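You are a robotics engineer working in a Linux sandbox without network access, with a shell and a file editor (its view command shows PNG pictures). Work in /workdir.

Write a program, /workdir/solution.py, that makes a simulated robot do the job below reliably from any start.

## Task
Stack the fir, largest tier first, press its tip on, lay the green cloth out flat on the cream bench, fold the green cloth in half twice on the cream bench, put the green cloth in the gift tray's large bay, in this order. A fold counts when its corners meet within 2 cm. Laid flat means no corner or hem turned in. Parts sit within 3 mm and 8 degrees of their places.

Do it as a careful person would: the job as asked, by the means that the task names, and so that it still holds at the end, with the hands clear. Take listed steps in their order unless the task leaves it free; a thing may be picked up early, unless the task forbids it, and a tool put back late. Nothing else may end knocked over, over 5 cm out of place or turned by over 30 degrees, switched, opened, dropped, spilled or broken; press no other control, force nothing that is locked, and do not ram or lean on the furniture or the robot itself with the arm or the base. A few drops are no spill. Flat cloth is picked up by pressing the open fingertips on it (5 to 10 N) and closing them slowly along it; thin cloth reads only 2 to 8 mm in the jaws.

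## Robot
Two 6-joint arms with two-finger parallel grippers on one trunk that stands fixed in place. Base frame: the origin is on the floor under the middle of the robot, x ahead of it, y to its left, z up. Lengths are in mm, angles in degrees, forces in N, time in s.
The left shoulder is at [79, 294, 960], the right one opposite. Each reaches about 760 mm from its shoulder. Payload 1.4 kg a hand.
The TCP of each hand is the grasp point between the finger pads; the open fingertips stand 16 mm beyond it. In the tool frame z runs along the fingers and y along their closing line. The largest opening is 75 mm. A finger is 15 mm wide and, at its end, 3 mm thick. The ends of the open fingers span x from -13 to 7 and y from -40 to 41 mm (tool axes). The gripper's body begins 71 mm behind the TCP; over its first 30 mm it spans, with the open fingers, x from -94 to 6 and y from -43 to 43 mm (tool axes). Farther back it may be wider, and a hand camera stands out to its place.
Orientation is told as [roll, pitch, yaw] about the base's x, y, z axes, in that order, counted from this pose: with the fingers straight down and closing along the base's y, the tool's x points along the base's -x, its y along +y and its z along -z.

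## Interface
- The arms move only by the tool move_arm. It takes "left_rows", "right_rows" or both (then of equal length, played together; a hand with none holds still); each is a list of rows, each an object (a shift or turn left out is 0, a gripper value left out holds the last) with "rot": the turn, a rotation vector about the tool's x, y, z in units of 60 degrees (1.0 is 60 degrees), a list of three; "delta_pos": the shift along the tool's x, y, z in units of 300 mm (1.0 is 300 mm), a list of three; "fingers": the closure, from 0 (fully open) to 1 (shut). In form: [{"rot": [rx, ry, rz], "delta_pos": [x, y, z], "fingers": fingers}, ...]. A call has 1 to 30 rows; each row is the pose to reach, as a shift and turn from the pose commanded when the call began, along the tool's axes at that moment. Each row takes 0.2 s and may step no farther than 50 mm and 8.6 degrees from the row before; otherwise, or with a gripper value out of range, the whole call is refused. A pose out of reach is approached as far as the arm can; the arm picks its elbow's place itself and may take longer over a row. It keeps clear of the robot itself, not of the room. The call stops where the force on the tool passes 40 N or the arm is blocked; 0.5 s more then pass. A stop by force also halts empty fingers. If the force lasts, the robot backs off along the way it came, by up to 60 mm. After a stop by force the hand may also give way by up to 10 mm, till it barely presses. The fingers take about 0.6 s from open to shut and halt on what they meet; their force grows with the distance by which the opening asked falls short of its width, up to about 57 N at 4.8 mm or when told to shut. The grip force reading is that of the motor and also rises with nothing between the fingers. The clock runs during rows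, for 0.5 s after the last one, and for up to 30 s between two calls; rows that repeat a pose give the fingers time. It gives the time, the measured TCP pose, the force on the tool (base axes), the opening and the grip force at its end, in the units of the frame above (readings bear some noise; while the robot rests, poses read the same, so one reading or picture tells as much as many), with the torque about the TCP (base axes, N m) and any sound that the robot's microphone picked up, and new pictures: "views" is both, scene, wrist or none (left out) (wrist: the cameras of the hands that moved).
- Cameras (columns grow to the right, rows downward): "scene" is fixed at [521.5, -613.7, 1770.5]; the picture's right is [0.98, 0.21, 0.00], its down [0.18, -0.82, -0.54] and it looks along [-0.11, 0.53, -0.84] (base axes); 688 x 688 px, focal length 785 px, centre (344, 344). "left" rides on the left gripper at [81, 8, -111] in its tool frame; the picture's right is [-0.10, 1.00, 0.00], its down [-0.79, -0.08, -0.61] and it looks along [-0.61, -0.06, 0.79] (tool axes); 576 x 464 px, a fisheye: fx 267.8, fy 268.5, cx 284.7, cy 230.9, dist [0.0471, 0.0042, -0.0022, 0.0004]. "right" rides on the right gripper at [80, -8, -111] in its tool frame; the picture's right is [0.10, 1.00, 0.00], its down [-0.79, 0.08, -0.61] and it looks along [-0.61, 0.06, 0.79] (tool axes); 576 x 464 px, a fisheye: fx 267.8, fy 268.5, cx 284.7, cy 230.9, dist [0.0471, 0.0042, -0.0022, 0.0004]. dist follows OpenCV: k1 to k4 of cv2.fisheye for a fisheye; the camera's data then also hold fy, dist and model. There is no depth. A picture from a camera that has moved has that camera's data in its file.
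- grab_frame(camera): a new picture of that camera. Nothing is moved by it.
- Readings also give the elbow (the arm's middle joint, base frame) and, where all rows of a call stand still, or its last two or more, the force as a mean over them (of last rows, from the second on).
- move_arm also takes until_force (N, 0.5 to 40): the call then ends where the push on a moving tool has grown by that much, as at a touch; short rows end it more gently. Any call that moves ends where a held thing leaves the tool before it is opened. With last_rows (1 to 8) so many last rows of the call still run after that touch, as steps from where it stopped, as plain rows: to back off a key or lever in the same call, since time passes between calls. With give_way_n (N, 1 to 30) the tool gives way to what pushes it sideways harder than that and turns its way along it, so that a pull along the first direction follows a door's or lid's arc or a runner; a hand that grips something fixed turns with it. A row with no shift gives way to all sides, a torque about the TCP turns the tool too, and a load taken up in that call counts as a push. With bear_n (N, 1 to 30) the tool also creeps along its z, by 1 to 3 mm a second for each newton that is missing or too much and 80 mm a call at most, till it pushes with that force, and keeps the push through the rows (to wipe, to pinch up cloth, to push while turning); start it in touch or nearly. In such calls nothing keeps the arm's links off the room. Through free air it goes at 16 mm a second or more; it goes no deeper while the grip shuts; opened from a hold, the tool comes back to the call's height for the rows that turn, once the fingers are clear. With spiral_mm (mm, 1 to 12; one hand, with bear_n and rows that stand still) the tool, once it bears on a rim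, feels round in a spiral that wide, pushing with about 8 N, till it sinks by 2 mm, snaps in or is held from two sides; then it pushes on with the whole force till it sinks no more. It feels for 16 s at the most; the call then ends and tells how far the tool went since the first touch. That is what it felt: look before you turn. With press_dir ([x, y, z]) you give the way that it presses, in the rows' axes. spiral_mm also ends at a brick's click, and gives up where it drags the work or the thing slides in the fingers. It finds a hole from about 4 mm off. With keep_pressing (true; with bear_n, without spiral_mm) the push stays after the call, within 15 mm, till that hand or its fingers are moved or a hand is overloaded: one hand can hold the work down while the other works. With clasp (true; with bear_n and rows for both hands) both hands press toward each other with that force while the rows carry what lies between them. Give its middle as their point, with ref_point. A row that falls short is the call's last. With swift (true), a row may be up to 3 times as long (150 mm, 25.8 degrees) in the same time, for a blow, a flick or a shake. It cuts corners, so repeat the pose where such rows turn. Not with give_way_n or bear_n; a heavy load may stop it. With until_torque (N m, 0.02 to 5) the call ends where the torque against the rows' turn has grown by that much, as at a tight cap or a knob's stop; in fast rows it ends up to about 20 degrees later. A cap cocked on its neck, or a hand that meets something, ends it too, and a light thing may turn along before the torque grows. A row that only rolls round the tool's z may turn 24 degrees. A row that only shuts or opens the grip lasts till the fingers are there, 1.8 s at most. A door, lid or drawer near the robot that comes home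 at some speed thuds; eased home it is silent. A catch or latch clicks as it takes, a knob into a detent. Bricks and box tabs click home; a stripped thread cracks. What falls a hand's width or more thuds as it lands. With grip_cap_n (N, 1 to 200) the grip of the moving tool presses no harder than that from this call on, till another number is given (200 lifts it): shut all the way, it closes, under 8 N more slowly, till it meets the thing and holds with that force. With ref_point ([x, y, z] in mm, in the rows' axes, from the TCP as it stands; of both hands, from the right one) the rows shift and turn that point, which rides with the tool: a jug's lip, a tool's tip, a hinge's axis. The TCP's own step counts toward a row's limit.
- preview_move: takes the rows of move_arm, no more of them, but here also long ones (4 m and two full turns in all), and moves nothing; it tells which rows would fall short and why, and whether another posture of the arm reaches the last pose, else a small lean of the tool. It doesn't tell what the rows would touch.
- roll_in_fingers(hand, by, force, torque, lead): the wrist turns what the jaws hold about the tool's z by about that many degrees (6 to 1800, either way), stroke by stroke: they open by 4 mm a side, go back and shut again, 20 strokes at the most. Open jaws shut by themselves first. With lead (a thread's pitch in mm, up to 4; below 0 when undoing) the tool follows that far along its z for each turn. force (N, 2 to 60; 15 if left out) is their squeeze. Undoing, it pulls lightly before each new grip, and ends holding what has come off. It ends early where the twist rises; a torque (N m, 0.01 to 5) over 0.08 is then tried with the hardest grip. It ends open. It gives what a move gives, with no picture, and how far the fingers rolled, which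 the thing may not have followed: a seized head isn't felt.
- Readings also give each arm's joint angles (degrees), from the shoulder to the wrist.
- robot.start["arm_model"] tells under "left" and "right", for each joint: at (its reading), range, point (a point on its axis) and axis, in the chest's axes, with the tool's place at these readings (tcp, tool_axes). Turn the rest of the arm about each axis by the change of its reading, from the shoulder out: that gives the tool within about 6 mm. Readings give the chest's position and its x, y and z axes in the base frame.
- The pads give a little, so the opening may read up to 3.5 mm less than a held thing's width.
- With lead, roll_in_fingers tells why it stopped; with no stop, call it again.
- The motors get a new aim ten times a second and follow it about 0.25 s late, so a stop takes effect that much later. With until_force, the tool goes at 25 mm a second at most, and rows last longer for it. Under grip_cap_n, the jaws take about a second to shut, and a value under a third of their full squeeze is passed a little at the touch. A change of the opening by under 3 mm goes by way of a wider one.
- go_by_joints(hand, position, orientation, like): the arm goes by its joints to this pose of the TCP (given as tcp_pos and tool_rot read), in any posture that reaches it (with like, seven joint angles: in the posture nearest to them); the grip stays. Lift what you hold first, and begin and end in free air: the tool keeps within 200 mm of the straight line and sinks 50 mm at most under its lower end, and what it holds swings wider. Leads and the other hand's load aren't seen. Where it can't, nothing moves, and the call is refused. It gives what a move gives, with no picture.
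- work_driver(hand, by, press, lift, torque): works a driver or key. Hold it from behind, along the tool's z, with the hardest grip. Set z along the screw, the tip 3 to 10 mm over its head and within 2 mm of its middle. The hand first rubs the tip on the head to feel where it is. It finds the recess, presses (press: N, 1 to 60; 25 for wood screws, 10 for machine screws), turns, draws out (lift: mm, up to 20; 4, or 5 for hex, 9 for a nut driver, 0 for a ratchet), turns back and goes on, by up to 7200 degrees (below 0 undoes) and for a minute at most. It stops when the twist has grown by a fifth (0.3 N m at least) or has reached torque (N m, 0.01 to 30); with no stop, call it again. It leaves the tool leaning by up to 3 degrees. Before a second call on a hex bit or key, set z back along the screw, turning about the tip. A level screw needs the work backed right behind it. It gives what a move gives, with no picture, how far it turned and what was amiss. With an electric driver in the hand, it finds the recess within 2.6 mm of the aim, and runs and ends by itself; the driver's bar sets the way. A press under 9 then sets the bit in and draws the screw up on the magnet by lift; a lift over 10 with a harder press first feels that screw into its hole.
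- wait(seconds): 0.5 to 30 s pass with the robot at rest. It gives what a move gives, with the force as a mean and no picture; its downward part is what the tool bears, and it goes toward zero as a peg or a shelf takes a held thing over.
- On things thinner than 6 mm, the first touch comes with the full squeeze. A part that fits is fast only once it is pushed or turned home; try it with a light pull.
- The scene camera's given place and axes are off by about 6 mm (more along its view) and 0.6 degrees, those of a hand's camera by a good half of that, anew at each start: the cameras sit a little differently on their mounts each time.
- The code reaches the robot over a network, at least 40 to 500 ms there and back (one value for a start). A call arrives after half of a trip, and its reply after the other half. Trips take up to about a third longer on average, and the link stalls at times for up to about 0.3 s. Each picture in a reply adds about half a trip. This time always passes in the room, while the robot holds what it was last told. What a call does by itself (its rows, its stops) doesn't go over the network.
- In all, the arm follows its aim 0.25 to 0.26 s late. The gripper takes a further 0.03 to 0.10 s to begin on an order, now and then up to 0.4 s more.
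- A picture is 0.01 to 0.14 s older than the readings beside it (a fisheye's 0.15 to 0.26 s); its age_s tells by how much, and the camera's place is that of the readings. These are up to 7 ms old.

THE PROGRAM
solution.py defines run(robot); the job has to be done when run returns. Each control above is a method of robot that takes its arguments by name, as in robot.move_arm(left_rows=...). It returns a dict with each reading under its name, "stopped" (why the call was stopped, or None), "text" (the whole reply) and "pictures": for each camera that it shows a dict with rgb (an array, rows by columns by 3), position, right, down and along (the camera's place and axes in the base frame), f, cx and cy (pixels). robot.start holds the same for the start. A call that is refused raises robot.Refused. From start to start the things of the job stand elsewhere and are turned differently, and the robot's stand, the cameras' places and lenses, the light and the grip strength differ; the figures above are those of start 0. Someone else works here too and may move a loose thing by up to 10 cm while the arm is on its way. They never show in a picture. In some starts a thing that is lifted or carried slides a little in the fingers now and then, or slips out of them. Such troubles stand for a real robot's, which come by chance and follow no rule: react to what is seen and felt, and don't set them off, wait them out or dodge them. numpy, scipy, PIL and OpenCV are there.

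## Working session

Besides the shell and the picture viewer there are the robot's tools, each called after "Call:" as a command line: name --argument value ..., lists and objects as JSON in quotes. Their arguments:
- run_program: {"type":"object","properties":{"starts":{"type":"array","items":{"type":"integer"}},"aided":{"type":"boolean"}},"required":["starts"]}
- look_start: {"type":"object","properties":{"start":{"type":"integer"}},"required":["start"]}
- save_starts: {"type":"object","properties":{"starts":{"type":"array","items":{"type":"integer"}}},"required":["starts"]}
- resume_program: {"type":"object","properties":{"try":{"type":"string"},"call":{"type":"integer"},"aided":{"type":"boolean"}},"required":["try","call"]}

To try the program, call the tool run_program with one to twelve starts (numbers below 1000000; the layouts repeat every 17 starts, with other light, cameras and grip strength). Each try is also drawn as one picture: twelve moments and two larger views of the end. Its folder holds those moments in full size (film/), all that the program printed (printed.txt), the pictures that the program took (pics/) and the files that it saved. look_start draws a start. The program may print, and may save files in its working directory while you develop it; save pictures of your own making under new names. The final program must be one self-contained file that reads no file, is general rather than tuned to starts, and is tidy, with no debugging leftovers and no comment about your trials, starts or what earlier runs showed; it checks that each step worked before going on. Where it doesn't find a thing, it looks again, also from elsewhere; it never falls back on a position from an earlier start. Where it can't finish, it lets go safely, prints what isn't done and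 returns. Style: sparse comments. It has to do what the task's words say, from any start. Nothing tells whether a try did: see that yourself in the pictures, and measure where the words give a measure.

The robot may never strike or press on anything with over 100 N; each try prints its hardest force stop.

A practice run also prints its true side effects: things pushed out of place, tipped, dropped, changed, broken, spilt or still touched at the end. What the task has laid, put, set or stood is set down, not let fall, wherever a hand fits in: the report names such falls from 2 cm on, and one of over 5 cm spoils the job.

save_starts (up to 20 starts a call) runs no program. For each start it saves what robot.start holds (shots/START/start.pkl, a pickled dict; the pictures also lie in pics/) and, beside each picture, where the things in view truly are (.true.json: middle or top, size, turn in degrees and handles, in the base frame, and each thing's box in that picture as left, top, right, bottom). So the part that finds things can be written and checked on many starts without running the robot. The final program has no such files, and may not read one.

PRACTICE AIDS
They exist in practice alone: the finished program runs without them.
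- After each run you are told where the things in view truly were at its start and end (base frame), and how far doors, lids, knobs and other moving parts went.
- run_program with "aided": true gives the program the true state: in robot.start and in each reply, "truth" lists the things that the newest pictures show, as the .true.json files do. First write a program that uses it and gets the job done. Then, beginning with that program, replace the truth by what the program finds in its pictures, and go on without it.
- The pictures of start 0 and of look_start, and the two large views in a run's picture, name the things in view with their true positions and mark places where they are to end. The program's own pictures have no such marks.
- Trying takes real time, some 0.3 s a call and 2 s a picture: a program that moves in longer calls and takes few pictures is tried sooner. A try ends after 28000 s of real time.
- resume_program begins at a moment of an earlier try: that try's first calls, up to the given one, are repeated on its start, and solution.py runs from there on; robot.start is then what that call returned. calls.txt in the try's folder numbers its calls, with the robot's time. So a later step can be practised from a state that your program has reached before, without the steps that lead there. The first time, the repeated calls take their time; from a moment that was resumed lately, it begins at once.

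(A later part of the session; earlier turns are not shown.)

```bash
cd /workdir; ls -la . src dev runs; wc -l src/*.py
```

```text
.:
total 44
drwxr-xr-x  8 agent agent 4096 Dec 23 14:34 .
drwxr-xr-x 22 root  root  4096 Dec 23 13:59 ..
drwxr-xr-x  2 agent agent 4096 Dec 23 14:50 dev
drwxr-xr-x  2 agent agent 4096 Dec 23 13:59 pics
drwxr-xr-x  6 agent agent 4096 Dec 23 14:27 runs
drwxr-xr-x 19 agent agent 4096 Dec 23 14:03 shots
-rw-r--r--  1 agent agent 7770 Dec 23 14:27 solution.py
drwxr-xr-x  2 agent agent 4096 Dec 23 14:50 src
drwxr-xr-x  3 agent agent 4096 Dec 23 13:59 start0

dev:
total 2472
drwxr-xr-x 2 agent agent   4096 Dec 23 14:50 .
drwxr-xr-x 8 agent agent   4096 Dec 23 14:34 ..
-rw-r--r-- 1 agent agent 269301 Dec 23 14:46 a.jpg
-rw-r--r-- 1 agent agent    620 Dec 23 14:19 an1.py
-rw-r--r-- 1 agent agent   1021 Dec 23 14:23 an2.py
-rw-r--r-- 1 agent agent   6381 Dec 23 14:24 base0.py
-rwxr-xr-x 1 agent agent    224 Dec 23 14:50 build.sh
-rw-r--r-- 1 agent agent    952 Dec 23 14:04 common.py
-rw-r--r-- 1 agent agent   2163 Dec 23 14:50 devtail.py
-rw-r--r-- 1 agent agent  12804 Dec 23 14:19 fits3.pkl
-rw-r--r-- 1 agent agent   1843 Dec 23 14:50 lib.py
-rw-r--r-- 1 agent agent 745379 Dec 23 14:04 m0.jpg
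-rw-r--r-- 1 agent agent 816235 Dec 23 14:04 m1.jpg
-rw-r--r-- 1 agent agent 601017 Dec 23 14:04 m2.jpg
-rw-r--r-- 1 agent agent   5755 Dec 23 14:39 pnp.py
-rw-r--r-- 1 agent agent    922 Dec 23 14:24 sheet.py
-rw-r--r-- 1 agent agent   1237 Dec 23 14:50 t.py
-rw-r--r-- 1 agent agent    373 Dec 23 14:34 t_room.py
-rw-r--r-- 1 agent agent    316 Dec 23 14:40 th_003_start0_left.pkl
-rw-r--r-- 1 agent agent    316 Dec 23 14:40 th_003_start0_right.pkl
-rw-r--r-- 1 agent agent   4982 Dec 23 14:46 views3.pkl

runs:
total 24
drwxr-xr-x 6 agent agent 4096 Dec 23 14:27 .
drwxr-xr-x 8 agent agent 4096 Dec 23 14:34 ..
drwxr-xr-x 4 agent agent 4096 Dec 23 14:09 002_start0
drwxr-xr-x 4 agent agent 4096 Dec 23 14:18 003_start0
drwxr-xr-x 4 agent agent 4096 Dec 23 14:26 004_start0
drwxr-xr-x 4 agent agent 4096 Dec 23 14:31 005_start0

src:
total 68
drwxr-xr-x 2 agent agent  4096 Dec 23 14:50 .
drwxr-xr-x 8 agent agent  4096 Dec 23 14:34 ..
-rw-r--r-- 1 agent agent  2792 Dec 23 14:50 a_geometry.py
-rw-r--r-- 1 agent agent  9440 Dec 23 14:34 b_vision.py
-rw-r--r-- 1 agent agent  9002 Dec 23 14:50 c_arm.py
-rw-r--r-- 1 agent agent 12710 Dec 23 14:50 d_cell.py
-rw-r--r-- 1 agent agent 12643 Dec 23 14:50 e_fir.py
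  104 src/a_geometry.py
  194 src/b_vision.py
  196 src/c_arm.py
  239 src/d_cell.py
  265 src/e_fir.py
  998 total
```

```bash
cd /workdir; cat src/a_geometry.py src/b_vision.py
```

```text
"""Stack the fir, then flatten and fold the cloth and pack it into the gift tray.

Lengths are in mm and angles in degrees. A hand's pose is the point between
its fingertips and its rotation matrix.
"""
import copy

import cv2
import numpy as np
from scipy.ndimage import map_coordinates
from scipy.optimize import linear_sum_assignment
from scipy.spatial.transform import Rotation

BENCH_Z = 740.0
BENCH_SIZE = np.array([580.0, 900.0])
TRAY_SIZE = np.array([336.0, 236.0])
TRAY_RIM_Z = BENCH_Z + 30
TRAY_FLOOR_Z = BENCH_Z + 5
BAY_CENTRE = np.array([50.0, 0.0])
BAY_SIZE = 224.0

UP = np.array([0.0, 0.0, 1.0])
DOWN = np.diag([-1.0, 1.0, -1.0])


class Failed(Exception):
    """A step that could not be done."""


# ---------------------------------------------------------------- geometry

def norm(v):
    return np.linalg.norm(v, axis=-1)


def unit(v):
    v = np.asarray(v, float)
    return v / np.maximum(norm(v), 1e-9)[..., None]


def perp(v):
    return np.stack([-v[..., 1], v[..., 0]], -1)


def bearing(v):
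    return np.degrees(np.arctan2(v[1], v[0]))


def heading(angle):
    return np.stack([np.cos(np.radians(angle)), np.sin(np.radians(angle))], -1)


def wrap(angle, period=360):
    return (angle + period / 2) % period - period / 2


def at(xy, z):
    xy = np.asarray(xy, float)[..., :2]
    return np.concatenate([xy, np.broadcast_to(z, xy.shape[:-1])[..., None]], -1)


def turn(vector):
    return cv2.Rodrigues(np.radians(np.asarray(vector, float)))[0]


def turn_of(R):
    return Rotation.from_matrix(R).as_rotvec(degrees=True)


def attitude(yaw, lean):
    """Jaws level; with a positive lean the fingers point along the yaw."""
    return turn([0, 0, yaw]) @ turn([0, -lean, 0]) @ DOWN


def place(frame, points):
    """Points given in a planar frame (x, y, yaw), in the room."""
    points, u = np.asarray(points, float), heading(frame[2])
    return np.asarray(frame[:2]) + points[..., :1] * u + points[..., 1:2] * perp(u)


def local(frame, points):
    d, u = np.asarray(points, float)[..., :2] - frame[:2], heading(frame[2])
    return np.stack([d @ u, d @ perp(u)], -1)


def box(size):
    return np.array([[-1, -1], [1, -1], [1, 1], [-1, 1]]) * np.asarray(size) / 2


def along(a, b, step, margin=0.0):
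    a, b = np.asarray(a, float), np.asarray(b, float)
    length = norm(b - a)
    return a + np.linspace(margin, length - margin, max(2, int(length / step)))[:, None] * unit(b - a)


def sides(polygon, step, margin):
    """Points on a counter-clockwise polygon, with their inward normals."""
    points, inward = [], []
    for a, b in zip(polygon, np.roll(polygon, -1, 0)):
        points.append(along(a, b, step, margin))
        inward.append(np.tile(perp(unit(b - a)), (len(points[-1]), 1)))
    return np.vstack(points), np.vstack(inward)


# ------------------------------------------------------------------ vision

class View:
    """A picture with its camera."""

    def __init__(self, picture):
        self.rgb = np.asarray(picture['rgb'], np.float32)
        self.t = np.array(picture['position'], float)
        self.R = np.array([picture[k] for k in ('right', 'down', 'along')], float).T
        self.f = np.array([picture['f'], picture.get('fy', picture['f'])])
        self.c = np.array([picture['cx'], picture['cy']])
        self.lens = picture.get('dist') if picture.get('model') == 'fisheye' else None
        soft = cv2.GaussianBlur(self.rgb, (0, 0), 0.7)
        self.red, self.grey = soft[..., 0], soft.mean(2)
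        self.green = (soft[..., 1] - soft[..., 0]) / (soft[..., 1] + soft[..., 0] + 20)
        self.blind = np.ones(self.grey.shape, bool)
        self.blind[2:-2, 2:-2] = False
        if self.lens is not None:
            v, u = np.indices(self.grey.shape)
            self.blind |= np.hypot(u - self.c[0], v - self.c[1]) > 1.07 * self.f[0]

    def posed(self, t, R):
        view = copy.copy(self)
        view.t, view.R = t, R
        return view

    def moved(self, twist, pivot):
        R = turn(twist[3:6])
        return self.posed(pivot + twist[:3] + R @ (self.t - pivot), R @ self.R)

    def bend(self, angle):
        return angle * (1 + sum(k * angle ** (2 * i + 2) for i, k in enumerate(self.lens)))

    def project(self, points):
        q = (np.asarray(points, float) - self.t) @ self.R
        if self.lens is None:
            return self.c + self.f * q[..., :2] / np.maximum(q[..., 2:], 1)
        angle = np.minimum(np.arctan2(norm(q[..., :2]), q[..., 2]), 1.6)
        return self.c + self.f * unit(q[..., :2]) * self.bend(angle)[..., None]

    def rays(self, pixels):
        q = (np.asarray(pixels, float) - self.c) / self.f
        if self.lens is not None:
            angles = np.linspace(0, 1.5, 300)
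            q = unit(q) * np.tan(np.interp(norm(q), self.bend(angles), angles))[..., None]
        return unit(at(q, 1.0)) @ self.R.T

    def cast(self, pixels, z):
        rays = self.rays(pixels)
        return (self.t + rays * ((z - self.t[2]) / np.minimum(rays[..., 2:], -1e-3)))[..., :2]

    def sample(self, image, points):
        return pick(image, self.project(points))

    def normals(self, points, inward):
        """Picture normals of level edges, toward the side that inward names."""
        pixels = self.project(points)
        n = perp(unit(self.project(points + at(perp(inward), 0.0)) - pixels))
        return n * np.sign(((self.project(points + at(inward, 0.0)) - pixels) * n).sum(1))[:, None]


def pick(image, pixels):
    where = [pixels[..., 1], pixels[..., 0]]
    if image.dtype == bool:
        return map_coordinates(image.view(np.uint8), where, order=0, mode='nearest') > 0
    return map_coordinates(image, where, order=1, mode='nearest')


def grid(low, high, step):
    return np.stack(np.meshgrid(*(np.arange(a, b, step) for a, b in zip(low, high)), indexing='ij'), -1)


def scan_edges(image, blind, pixels, normals, reach, contrast):
    """Rising edges along each normal: their offsets and their weights from 0 to 1."""
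    s = np.arange(-np.ceil(reach) - 2, np.ceil(reach) + 2.1, 0.5)
    line = pixels[:, None] + s[:, None] * normals[:, None]
    profile = sum(pick(image, line + k * perp(normals)[:, None]) for k in (-1, 0, 1)) / 3
    hidden = pick(blind, line)
    rise = profile[:, 4:] - profile[:, :-4]
    a, b, c = rise[:, :-2], rise[:, 1:-1], rise[:, 2:]
    peak = (b >= a) & (b > c) & (b > contrast / 3) & ~hidden[:, :-6] & ~hidden[:, 6:]
    offsets = s[3:-3] + 0.25 * np.clip((a - c) / np.minimum(a - 2 * b + c, -1e-9), -1, 1)
    return offsets, peak * np.minimum(b / contrast, 1)


def fit_edges(image, blind, draw, cov, contrast, noise=1.0):
    """Fit a model's outline to a picture, starting from zero parameters with covariance cov.

    draw(x) gives the outline's pixels and its normals toward the brighter side.
    Returns x, the information that the picture gave, and which points were matched.
    """
    def linearise(x):
        pixels, normals = draw(x)
        steps = [((draw(x + e)[0] - pixels) * normals).sum(1) for e in np.eye(len(x)) * 0.05]
        return pixels, normals, np.array(steps).T / 0.05

    rng = np.random.default_rng(0)
    prior = np.linalg.inv(cov)
    x, spread = np.zeros(len(cov)), 1.5 * cov
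    for _ in range(12):
        pixels, normals, J = linearise(x)
        shown = ~pick(blind, pixels)
        if shown.sum() < 4:
            return x, np.zeros_like(cov), np.zeros(len(pixels), bool)
        width = np.median(np.sqrt(((J @ spread) * J).sum(1))[shown])
        if width < 0.8:
            break
        offsets, weights = scan_edges(image, blind, pixels, normals, min(4 * width + 3, 80), contrast)
        blur = max(2.0, 0.8 * width)
        score = cv2.GaussianBlur(weights, (2 * int(3 * blur) + 1, 1), blur) * blur * 2.5
        score = np.pad(np.minimum(score, 1), ((0, 0), (1, 1)))
        tries = rng.multivariate_normal(np.zeros(len(x)), spread, 1500)
        index = np.clip(np.rint(2 * tries @ J.T).astype(int) + score.shape[1] // 2, 0, score.shape[1] - 1)
        merit = score[np.arange(len(J)), index].sum(1) - 0.15 * (((x + tries) @ prior) * (x + tries)).sum(1)
        best = tries[np.argsort(merit)[-60:]]
        x, spread = x + best.mean(0), 0.9 * np.atleast_2d(np.cov(best.T)) + 0.12 * spread
    for reach in (3.0, 2.0, 1.5, 1.2):
        pixels, normals, J = linearise(x)
        offsets, weights = scan_edges(image, blind, pixels, normals, 1.5 * reach, contrast)
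        weights = weights * np.exp(-(offsets / reach) ** 2)
        rows, nearest = np.arange(len(J)), weights.argmax(1)
        offset, weight = offsets[rows, nearest], weights[rows, nearest]
        info = J.T @ (J * weight[:, None]) / noise ** 2
        x = x + np.linalg.solve(info + prior, J.T @ (weight * offset) / noise ** 2 - prior @ x)
    return x, info, weight > 0.2


def tray_walls(step):
    """Points on the middle of the tray's walls and divider, with their normals."""
    points, normals = sides(box(TRAY_SIZE - 6), step, 10)
    x = BAY_CENTRE[0] - BAY_SIZE / 2 - 3
    divider = along([x, -BAY_SIZE / 2], [x, BAY_SIZE / 2], step, 8)
    return np.vstack([points, divider]), np.vstack([normals, np.tile([1.0, 0.0], (len(divider), 1))])


def room_edges(bench, tray, eye):
    """The bench's edges and those of the tray's rim that face the eye (given in the tray's frame)."""
    points, inward = sides(box(BENCH_SIZE), 16, 10)
    walls, normals = tray_walls(10)
    normals = normals * np.where(((walls - eye) * normals).sum(1) > 0, 1, -1)[:, None]
    return (np.vstack([at(place(bench, points), BENCH_Z), at(place(tray, walls - 3 * normals), TRAY_RIM_Z)]),
            np.vstack([place([0, 0, bench[2]], inward), place([0, 0, tray[2]], normals)]))


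def search_outline(view, points, bright, z, yaws):
    """The planar frame at which an outline, brighter toward its normals, fits best."""
    step, low = 2.0, np.array([0.0, -800.0])
    room = at(grid(low, [1100, 800], step), z)
    plan = cv2.GaussianBlur(np.log(view.sample(view.grey, room) + 15), (0, 0), 0.8)
    slope = np.stack(np.gradient(plan), -1) * ~view.sample(view.blind, room)[..., None]
    slope = (slope / (norm(slope)[..., None] + 0.04)).astype(np.float32)
    found = []
    for yaw in yaws:
        cells = np.rint(place([0, 0, yaw], points) / step).astype(int)
        corner = cells.min(0)
        pattern = np.zeros((*(cells.max(0) - corner + 1), 2), np.float32)
        pattern[tuple((cells - corner).T)] = place([0, 0, yaw], bright)
        _, score, _, spot = cv2.minMaxLoc(cv2.matchTemplate(slope, pattern, cv2.TM_CCORR))
        found.append((score, *(low + (np.array(spot[::-1]) - corner) * step), yaw))
    return np.array(max(found)[1:])


def search_tray(view):
    walls, normals = tray_walls(3)
    return search_outline(view, np.vstack([walls - 3 * normals, walls + 3 * normals]),
                          np.vstack([normals, -normals]), TRAY_RIM_Z, np.arange(-30, 30.1, 1.5))


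def find_room(view):
    """The scene camera's corrected pose and the frames of the bench and the tray, or None."""
    points, inward = sides(box(BENCH_SIZE), 4, 10)
    bench = search_outline(view, np.vstack([points + k * inward for k in range(-8, 9, 2)]),
                           np.tile(inward, (9, 1)), BENCH_Z, np.arange(-10, 10.1, 1.0))
    tray = search_tray(view)
    eye = local(tray, view.t)

    def draw(x):
        trial = view.moved(x, view.t)
        edge, bright = room_edges(bench + x[6:9], tray + x[9:], eye)
        return trial.project(edge), trial.normals(edge, bright)

    cov = np.diag(np.square([7, 7, 7, 0.5, 0.5, 0.5, 12, 12, 0.6, 12, 12, 0.8]))
    cov[:3, :3] += 15 ** 2 * np.outer(view.R[:, 2], view.R[:, 2])
    # The searches have already put both middles on the right pixels.
    def middles(x):
        return view.moved(x, view.t).project([at(bench + x[6:9], BENCH_Z), at(tray + x[9:], TRAY_RIM_Z)]).ravel()
    J = np.array([middles(e) - middles(0 * e) for e in np.eye(12)]).T / np.array([[5], [5], [1.5], [1.5]])
    cov = np.linalg.inv(np.linalg.inv(cov) + J.T @ J)
    x, _, matched = fit_edges(view.grey, view.blind, draw, cov, 25)
    if matched[-len(tray_walls(10)[0]):].mean() < 0.4 or matched.mean() < 0.4:
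        return None
    return view.moved(x, view.t), bench + x[6:9], tray + x[9:]
```

```bash
cd /workdir; cat src/c_arm.py src/d_cell.py
```

```text
# -------------------------------------------------------------------- arms

SHOULDER = {'left': np.array([60.0, 300.0, 960.0]), 'right': np.array([60.0, -300.0, 960.0])}
UPPER_ARM, FOREARM, ELBOW_KINK, WRIST_LINK = 264.0, 252.2, 13.76, 74.0
JOINT_RANGE = np.array([[-140, 140], [-60, 112], [27, 165], [-85, 85], [8, 172], [-114, 114]], float)
TCP = np.array([0.0, 0.0, -16.0])
WRIST = np.array([-44.0, 0.0, -182.4])
PLATFORM = (np.array([-20.0, 0.0, 0.0]), np.array([360.0, 860.0]), 793.0, 853.0)


def solve_arm(side, p, R):
    """Joint angles for a pose; out of reach shows as an elbow below its range."""
    w = p + R @ WRIST - SHOULDER[side]
    M = turn([0, 0, -bearing(w)]) @ R
    pitch = bearing([M[2, 2], M[0, 2]]) % 360
    span = np.array([w[2], norm(w[:2]) - 20]) - WRIST_LINK * heading(pitch)
    c = (span @ span - UPPER_ARM ** 2 - FOREARM ** 2) / (2 * UPPER_ARM * FOREARM)
    bend = np.degrees(np.arccos(np.clip(c, -1, 1)))
    lift = bearing(span) - bearing([UPPER_ARM, 0] + FOREARM * heading(bend))
    N = turn([0, 180 - pitch, 0]) @ M @ DOWN
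    return np.array([bearing(w), lift, bend + ELBOW_KINK - 100 * max(c - 1, 0),
                     pitch - lift - bend - ELBOW_KINK, 90 + bearing([N[2, 2], N[1, 2]]), bearing(N[0])])


def pose_arm(side, q):
    """A point on each joint's axis, the axes, and the hand's pose."""
    plane = turn([0, 0, q[0]])
    shoulder = SHOULDER[side] + 20 * plane[:, 0]
    elbow = shoulder + plane @ turn([0, q[1], 0]) @ UP * UPPER_ARM
    wrist = elbow + plane @ turn([0, q[1] + q[2] - ELBOW_KINK, 0]) @ UP * FOREARM
    link = plane @ turn([0, q[1] + q[2] + q[3] - 180, 0])
    centre = wrist - WRIST_LINK * link[:, 2]
    R = link @ turn([90 - q[4], 0, 0]) @ turn([0, 0, -q[5]]) @ DOWN
    points = np.array([SHOULDER[side], shoulder, elbow, wrist, centre, centre])
    axes = np.array([UP, plane[:, 1], plane[:, 1], plane[:, 1], link[:, 0], R[:, 2]])
    return points, axes, (centre - R @ WRIST, R)


def slack(side, p, R):
    q = solve_arm(side, p, R)
    return min((q - JOINT_RANGE[:, 0]).min(), (JOINT_RANGE[:, 1] - q).min())


def hand_balls(p, R, gap):
    """The gripper and its camera as spheres (x, y, z, radius)."""
    finger = np.array([[3, 2, -2, 2], [-3, 2, -2, 2], [3, 3, -15, 3], [-13, 3, -16, 3], [3, 5, -30, 5],
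                       [-25, 4, -33, 4], [0, 9, -52, 9], [-40, 4, -46, 4], [-60, 4, -55, 4],
                       [-76, 4, -60, 4], [-90, 4, -64, 4], [-3, 14, -80, 14], [-30, 14, -80, 14]], float)
    finger[:, 1] += gap / 2
    body = [[x, y, -102, 20] for x in (-12, -44, -76) for y in (-25, 25)]
    body += [[-44, 0, -135, 38], [-44, 0, -182, 36], [25, 0, -140, 10], [55, 0, -135, 12], [88, 0, -135, 22]]
    balls = np.vstack([finger, finger * [1, -1, 1, 1], body])
    return np.column_stack([p + balls[:, :3] @ R.T, balls[:, 3]])


def link_balls(side, p, R):
    """The arm as spheres: first its mount and upper arm (eight), then forearm and wrist."""
    (mount, shoulder, elbow, wrist, centre, _), axes, _ = pose_arm(side, solve_arm(side, p, R))
    kink = np.cross(unit(wrist - elbow), axes[2]) * 45
    points = [mount - 70 * UP, *np.linspace(shoulder, elbow, 7), *np.linspace(elbow + kink, wrist, 7),
              centre + 55 * axes[4]]
    return np.column_stack([points, np.full(len(points), 44.0)])


def arm_balls(side, p, R, gap):
    return np.vstack([hand_balls(p, R, gap), link_balls(side, p, R)])


def ball_gap(a, b):
    return (norm(a[:, None, :3] - b[:, :3]) - a[:, None, 3] - b[:, 3]).min()


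def block_gap(balls, block):
    frame, size, low, high = block
    d = np.column_stack([np.abs(local(frame, balls)) - size / 2,
                         np.abs(balls[:, 2] - (low + high) / 2) - (high - low) / 2])
    return (norm(np.maximum(d, 0)) + np.minimum(d.max(1), 0) - balls[:, 3]).min()


def pillar_gap(balls, centre, radius, top):
    d = np.column_stack([norm(balls[:, :2] - centre) - radius, balls[:, 2] - top])
    return (norm(np.maximum(d, 0)) + np.minimum(d.max(1), 0) - balls[:, 3]).min()


def screened(eye, points, balls):
    """Which points the spheres hide from the eye."""
    d, rays = balls[:, :3] - eye, unit(points - eye)
    depth = rays @ d.T
    return ((depth > 0) & ((d * d).sum(1) - depth ** 2 < (balls[:, 3] + 12) ** 2)).any(-1)


class Hand:
    """One arm: its readings, its last aim, and what the pictures told of its true pose."""

    # Spread of six joint zeros, two tilts and three shifts of the mount.
    FIXED = np.square([1.5, 1.5, 1.5, 2.5, 2.5, 4.5, 1.0, 1.3, 10, 10, 6])
    POSTURAL = np.square([0.3, 0.4, 0.4, 0.7, 0.7, 0.5, 0, 0, 1.5, 1.5, 1.5])
    PLAY = np.square([0.04, 0.04, 0.04, 0.15, 0.15, 0.15, 0, 0, 0.2, 0.2, 0.2])
    POSTURE_SCALE = np.array([25, 25, 30, 35, 25, 60])

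    def __init__(self, side, reply):
        self.side = side
        self.read(reply)
        self.aim = self.reading
        self.gap = self.width
        self.fixes, self.fix_weights = [], None
        self.mount_errors = []
        self.load = 0.0

    def read(self, reply):
        R = Rotation.from_euler('xyz', reply[self.side + '_tool_rot'], degrees=True).as_matrix() @ DOWN
        self.reading = np.array(reply[self.side + '_tcp_pos']) - R @ TCP, R
        self.width = reply[self.side + '_grip_width']
        self.force = np.array(reply.get(self.side + '_mean force', reply[self.side + '_wrist_force']))

    def posture(self, p, R):
        """The joint angles, and how each source of error moves the hand."""
        q = solve_arm(self.side, p, R)
        points, axes, _ = pose_arm(self.side, q)
        points, axes = np.vstack([points, points[0], points[0]]), np.vstack([axes, np.eye(3)[:2]])
        return q, np.vstack([np.hstack([np.radians(np.cross(axes, p - points)), axes]), np.eye(6)[:3]]).T

    def kernel(self, a, b):
        near = np.exp(-0.5 * norm((a[0] - b[0]) / self.POSTURE_SCALE) ** 2)
        return (a[1] * (self.FIXED + near * self.POSTURAL)) @ b[1].T

    def error(self, p, R):
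        """Mean and covariance of the twist from a read pose to the true one (a Gaussian process)."""
        here = self.posture(p, R)
        cov = self.kernel(here, here) + (here[1] * self.PLAY) @ here[1].T
        if not self.fixes:
            return np.zeros(6), cov
        cross = np.hstack([self.kernel(here, fix) for fix in self.fixes])
        gain = cross @ self.fix_weights
        return gain @ np.concatenate([fix[2] for fix in self.fixes]), cov - gain @ cross.T

    def learn(self, twist, cov):
        q, J = self.posture(*self.reading)
        self.fixes = self.fixes[-59:] + [(q, J, twist, cov + (J * self.PLAY) @ J.T)]
        K = np.block([[self.kernel(a, b) + (a[3] if a is b else 0) for b in self.fixes] for a in self.fixes])
        self.fix_weights = np.linalg.inv(K)

    def truly(self, p, R):
        twist = self.error(p, R)[0]
        return p + twist[:3], turn(twist[3:]) @ R

    def as_read(self, p, R):
        read = p, R
        for _ in range(3):
            twist = self.error(*read)[0]
            read = p - twist[:3], turn(-twist[3:]) @ R
        return read

    def reaches(self, p, R):
        return slack(self.side, *self.as_read(p, R)) > 0

    @property
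    def pose(self):
        return self.truly(*self.reading)

    @property
    def balls(self):
        return arm_balls(self.side, *self.pose, self.width)

    def eye(self, picture):
        """The hand's picture, its camera placed as the fingertips in it show."""
        view, (p, R) = View(picture), self.reading
        if self.width > 74:
            tips = np.array([[5.2, -40, 0], [5.2, 40, 0]]) @ R.T + p
            seen = [find_fingertip(view, pixel) for pixel in view.project(tips)]
            self.mount_errors += [(tip - view.t - view.rays(pixel) * norm(tip - view.t)) @ R
                                  for tip, pixel in zip(tips, seen) if pixel is not None]
        if self.mount_errors:
            view.t = view.t + R @ np.median(self.mount_errors, 0)
        half = self.width / 2
        shape = np.array([[10, half + 7, 3], [14, half + 24, -62], [14, 52, -90], [5, 45, -130], [0, 35, -190]])
        mask = np.zeros(view.blind.shape, np.uint8)
        cv2.fillPoly(mask, [np.int32(view.project(np.vstack([shape, shape[::-1] * [1, -1, 1]]) @ R.T + p))], 1)
        view.gripper = mask > 0
        return view


def find_fingertip(view, pixel):
    """The apex of the dark finger near a pixel, if it stands against a plain bright ground."""
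    u, v = np.int32(pixel) - 16
    patch = cv2.resize(view.rgb[v:v + 32, u:u + 32].max(2), None, fx=4, fy=4)
    ground = np.percentile(patch[:16], 5)
    _, labels = cv2.connectedComponents(np.uint8(patch < (ground + patch.min()) / 2))
    if ground < 70 or not labels[-1].any():
        return None
    rows, columns = np.nonzero(labels == np.bincount(labels[-1][labels[-1] > 0]).argmax())
    if np.ptp(columns[rows <= rows.min() + 16]) > 44:
        return None
    return np.array([columns[rows <= rows.min() + 4].mean(), rows.min()]) / 4 - 0.375 + [u, v]


# ------------------------------------------------------- moving and looking

class Cell:
    """The robot and what it knows of the bench."""

    def __init__(self, robot):
        self.robot = robot
        self.left, self.right = Hand('left', robot.start), Hand('right', robot.start)
        self.hands = self.left, self.right
        self.camera = View(robot.start['pictures']['scene'])
        self.bench = self.tray = self.post = None
        self.parts = {}

    def other(self, hand):
        return self.right if hand is self.left else self.left

    def drive(self, tracks, **options):
        """Play rows of (position, rotation, gap), given as read. Tells whether they ran to the end."""
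        count = max(len(track) for track in tracks.values())
        views = options.pop('views', None)
        for first in range(0, count, 30):
            rows = {}
            for hand, track in tracks.items():
                p0, R0 = hand.aim
                track = (track + track[-1:] * count)[first:min(first + 30, count)]
                rows[hand.side + '_rows'] = [
                    {'delta_pos': (R0.T @ (p + R @ TCP - p0 - R0 @ TCP) / 300).tolist(),
                     'rot': (turn_of(R0.T @ R) / 60).tolist(),
                     'fingers': float(np.clip(1 - gap / 75, 0, 1))} for p, R, gap in track]
                hand.aim, hand.gap = track[-1][:2], track[-1][2]
            if views and first + 30 >= count:
                options['views'] = views
            self.reply = self.robot.move_arm(**rows, **options)
            cut = bool(self.reply['stopped']) or 'out of reach' in self.reply['text']
            for hand in self.hands:
                hand.read(self.reply)
                if hand in tracks and (cut or 'bear_n' in options):
                    hand.aim = hand.reading
            for hand in tracks: trace(self, hand, count, options)  #dev
            if cut:
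                return False
        return True

    def follow(self, ways, step=30.0, swing=7.0, rest=0, **options):
        """Move hands together through true poses (position, rotation[, gap]) on straight lines."""
        knots = {}
        for hand, way in ways.items():
            knots[hand] = [(*hand.aim, hand.gap)]
            for p, R, *gap in way:
                knots[hand].append((*hand.as_read(p, R), gap[0] if gap else knots[hand][-1][2]))
        tracks = {hand: [] for hand in ways}
        for legs in zip(*(zip(k, k[1:]) for k in knots.values())):
            rows = max(max(norm(b[0] - a[0]) / step, norm(turn_of(a[1].T @ b[1])) / swing) for a, b in legs)
            for track, (a, b) in zip(tracks.values(), legs):
                for t in np.linspace(0, 1, max(1, int(np.ceil(rows - 0.1))) + 1)[1:]:
                    track.append((a[0] + t * (b[0] - a[0]), a[1] @ turn(t * turn_of(a[1].T @ b[1])),
                                  a[2] + t * (b[2] - a[2])))
        return self.drive({hand: track + track[-1:] * rest for hand, track in tracks.items()}, **options)

    def glide(self, hand, *pose, **options):
        return self.follow({hand: [pose]}, **options)

    def grip(self, hand, gap, **options):
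        return self.drive({hand: [(*hand.aim, gap)] * 2}, **options)

    def clearance(self, hand, p, R, gap, without=None, alone=False):
        """The room that an arm has at a pose, the bench's top aside."""
        links, balls = link_balls(hand.side, p, R), hand_balls(p, R, gap)
        if hand.load:
            balls = np.vstack([balls, [[*at(p[:2] + hand.load * heading(a), p[2]), 2] for a in range(0, 360, 45)]])
        gaps = [block_gap(balls, PLATFORM) - 5, ball_gap(balls, links[:8])]
        balls = np.vstack([balls, links[4:]])
        if not alone:
            gaps.append(ball_gap(balls, arm_balls(self.other(hand).side, *self.other(hand).reading, 75)))
        if self.bench is not None:
            gaps.append(BENCH_SIZE[0] / 2 - (local(self.bench, balls)[:, 0] + balls[:, 3]).max())
            gaps.append(block_gap(balls, (self.tray, TRAY_SIZE, BENCH_Z, TRAY_RIM_Z)))
        if self.post is not None:
            gaps += [pillar_gap(balls, self.post, *size) for size in FIR_ENVELOPE]
        gaps += [pillar_gap(balls, centre, part.radius, BENCH_Z + part.height)
                 for part, centre in self.parts.items() if part is not without]
        return min(gaps)

    def route(self, hand, p, R, gap):
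        """Read poses on a way by the joints, arching as high as it must."""
        start, goal = solve_arm(hand.side, *hand.aim), solve_arm(hand.side, *hand.as_read(p, R))
        t = np.linspace(0, 1, 61)
        best = None
        for arch in (0, 6, 12, 20, 30, 42, 56):
            s = np.clip((t - 0.17) / 0.66, 0, 1) if arch else t
            rise = np.clip(np.minimum(t, 1 - t) * 4, 0, 1) * arch
            qs = start + s[:, None] * (goal - start) + rise[:, None] * [0, -1, 0, 1, 0, 0]
            qs[1:-1] = np.clip(qs[1:-1], *(JOINT_RANGE + [-2, 2]).T)
            poses = [pose_arm(hand.side, q)[2] for q in qs]
            room = np.array([min(self.clearance(hand, *pose, max(gap, hand.width)),
                                 (hand_balls(*pose, 75) @ [0, 0, 1, -1]).min() - BENCH_Z - 15) for pose in poses[::2]])
            ramp = np.clip(np.minimum(t, 1 - t)[::2] * 4, 0, 1)
            ends = np.minimum(np.where(t[::2] < 0.5, room[0], room[-1]) - 3, 25)
            lack = min((room - ends - ramp * (25 - ends)).min(), 0)
            if best is None or lack > best[0] + 1:
                best = lack, poses
            if lack == 0:
                break
        if best[0] < 0: say('   route lack', round(best[0], 1))  #dev
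        return best[1]

    def travel(self, hand, p, R, gap=None, step=42.0, **options):
        """Go through free air to a true pose."""
        gap = hand.gap if gap is None else gap
        poses = [hand.aim] + self.route(hand, p, R, gap)[1:]
        cost = np.cumsum([0] + [max(norm(b[0] - a[0]) / step, norm(turn_of(a[1].T @ b[1])) / 8, 1e-6)
                                for a, b in zip(poses, poses[1:])])
        track = []
        for mark in np.interp(np.linspace(0, cost[-1], int(cost[-1]) + 2)[1:], cost, np.arange(len(cost))):
            i = min(int(mark), len(poses) - 2)
            (pa, Ra), (pb, Rb), t = poses[i], poses[i + 1], mark - i
            track.append((pa + t * (pb - pa), Ra @ turn(t * turn_of(Ra.T @ Rb)), gap))
        done = self.drive({hand: track + track[-1:]}, **options)
        # At rest in free air, a lasting difference from the reading is an error in the remembered aim.
        (pa, Ra), (pb, Rb) = hand.aim, hand.reading
        hand.aim = pa + 0.25 * (pb - pa), Ra @ turn(0.25 * turn_of(Ra.T @ Rb))
        return done

    def hide_robot(self, view, hands):
        """Mark what the platform and these arms cover in a view."""
        view = view.posed(view.t, view.R)
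        shape = view.blind.shape
        rays = view.rays(grid([1.5, 1.5], shape, 4)[..., ::-1])
        hidden = screened(view.t, view.t + rays, np.vstack([hand.balls for hand in hands]))
        frame, size, low, high = PLATFORM
        ends = [(at(frame[:2] + k * (size / 2 + 6), z) - view.t) / (rays + 1e-9) for k, z in ((-1, low), (1, high))]
        hidden |= np.maximum(np.minimum(*ends).max(-1), 0) < np.maximum(*ends).min(-1)
        view.blind = view.blind | (cv2.resize(np.uint8(hidden), shape[::-1], interpolation=cv2.INTER_NEAREST) > 0)
        return view

    def picture(self, camera):
        """The picture that came with the last move, else a new one."""
        picture = self.reply['pictures'].pop(camera, None)
        return picture or self.robot.grab_frame(camera=camera)['pictures'][camera]

    def glance(self, hand, learn=True):
        """The hand's view, placed by the edges of bench and tray; view.hand is the hand's true pose."""
        view, (p, R) = hand.eye(self.picture(hand.side)), hand.reading
        twist, cov = hand.error(p, R)
        view.blind = self.hide_robot(view.moved(twist, p), [self.other(hand)]).blind
        points, inward = room_edges(self.bench, self.tray, local(self.tray, view.t))
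        blind = view.blind | view.gripper | (cv2.dilate(np.uint8(view.green > 0.15), np.ones((7, 7))) > 0)

        def draw(x):
            trial = view.moved(twist + x, p)
            return trial.project(points), trial.normals(points, inward)

        x, info, matched = fit_edges(view.grey, blind, draw, cov, 25, noise=1.5)
        shown = (~pick(blind, draw(x)[0])).sum()
        say('   glance', hand.side, matched.sum(), '/', shown, 'twist', twist, 'x', x, 'sd', np.sqrt(np.diag(cov))[:3], np.sqrt(np.diag(np.linalg.inv(np.linalg.inv(cov) + info)))[:3])  #dev
        if matched.sum() < max(15, 0.55 * shown):
            x = np.zeros(6)
        elif learn:
            own = np.linalg.inv(info + 1e-4 * np.eye(6))
            hand.learn(twist + x + own @ np.linalg.solve(cov, x), own)
        view = view.moved(twist + x, p)
        view.hand = p + (twist + x)[:3], turn((twist + x)[3:]) @ R
        return view

    def stand_aside(self, hand, points):
        """Take an arm out of the scene camera's view of some points."""
        def hidden(balls):
            return screened(self.camera.t, points, balls).mean()

        outward, here = np.sign(SHOULDER[hand.side][1]), hand.pose[0]
        options = []
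        for swing in (-25, 0, 25, 50, 75):
            for radius in (215, 300):
                p = at(SHOULDER[hand.side][:2] + radius * heading(outward * swing), 985.0)
                R = attitude(outward * swing, 8)
                options.append((hidden(arm_balls(hand.side, p, R, 75)) + 2e-5 * norm(p - here) - 2e-4 * min(swing, 0), p, R))
        least, p, R = min(options, key=lambda option: option[0])
        if hidden(hand.balls) > least:
            self.travel(hand, p, R)

    def make_way(self, hand):
        """Draw an arm back over its own side."""
        outward = np.sign(SHOULDER[hand.side][1])
        p = hand.pose[0]
        if outward * p[1] < 270 or p[2] < 950:
            self.travel(hand, at(SHOULDER[hand.side][:2] + 215 * heading(outward * 25), 985.0), attitude(outward * 25, 8))

    def overlook(self, points):
        """The scene camera's view, with the arms clear of some points."""
        for hand in self.hands:
            self.stand_aside(hand, points)
        self.reply = {'pictures': {}}
        view = View(self.picture('scene')).posed(self.camera.t, self.camera.R)
        return self.hide_robot(view, self.hands)

    def bench_points(self):
        return at(place(self.bench, grid(-BENCH_SIZE / 2 + 20, BENCH_SIZE / 2, 45).reshape(-1, 2)), BENCH_Z)

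    def on_bench(self, points, margin=0.0):
        return (np.abs(local(self.bench, points)) < BENCH_SIZE / 2 - margin).all(-1)

    def learn_room(self):
        """Find bench and tray, then let both hands find themselves over them."""
        for far in (800, 500, 650):
            room = find_room(self.overlook(at(grid([200, -500], [far, 500], 50).reshape(-1, 2), BENCH_Z)))
            if room:
                break
        else:
            raise Failed('the bench and the tray were not found')
        self.camera, self.bench, self.tray = room
        say('room', self.bench, self.tray)  #dev

    def warm_up(self, hand):
        """First fixes of a hand's true pose, from high above."""
        outward = np.sign(SHOULDER[hand.side][1])
        near = self.bench[0] - BENCH_SIZE[0] / 2
        spots = [(near + 200, 200, 980, 0), (near + 160, 140, 900, -35), (near + 200, 260, 940, 25), (near + 150, 120, 980, -20)]
        for x, y, z, yaw in spots:
            if len(hand.fixes) >= 2:
                return
            self.make_way(self.other(hand))
            self.travel(hand, np.array([x, outward * y, z + 30.0 * (outward < 0)]), attitude(outward * yaw, 14), 75, views='wrist')
            self.glance(hand)
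        if not hand.fixes:
            raise Failed(f'the {hand.side} camera does not see the bench')

    def touch(self, poses, give):
        """Lower hands from just over a surface until they trail their aim by give."""
        self.follow({hand: [(p + 6 * UP, R)] for hand, (p, R) in poses.items()}, step=14, rest=1)
        free = {hand: hand.reading[0][2] - hand.aim[0][2] for hand in poses}
        depth = {hand: give + free[hand] for hand in poses}
        for _ in range(6):
            self.follow({hand: [(p - depth[hand] * UP, R)] for hand, (p, R) in poses.items()}, step=5, rest=1)
            lack = {hand: give + free[hand] - hand.reading[0][2] + hand.aim[0][2] for hand in poses}
            if all(-0.5 * give < value < 0.3 * give for value in lack.values()):
                break
            depth = {hand: depth[hand] + 1.2 * lack[hand] for hand in poses}
```

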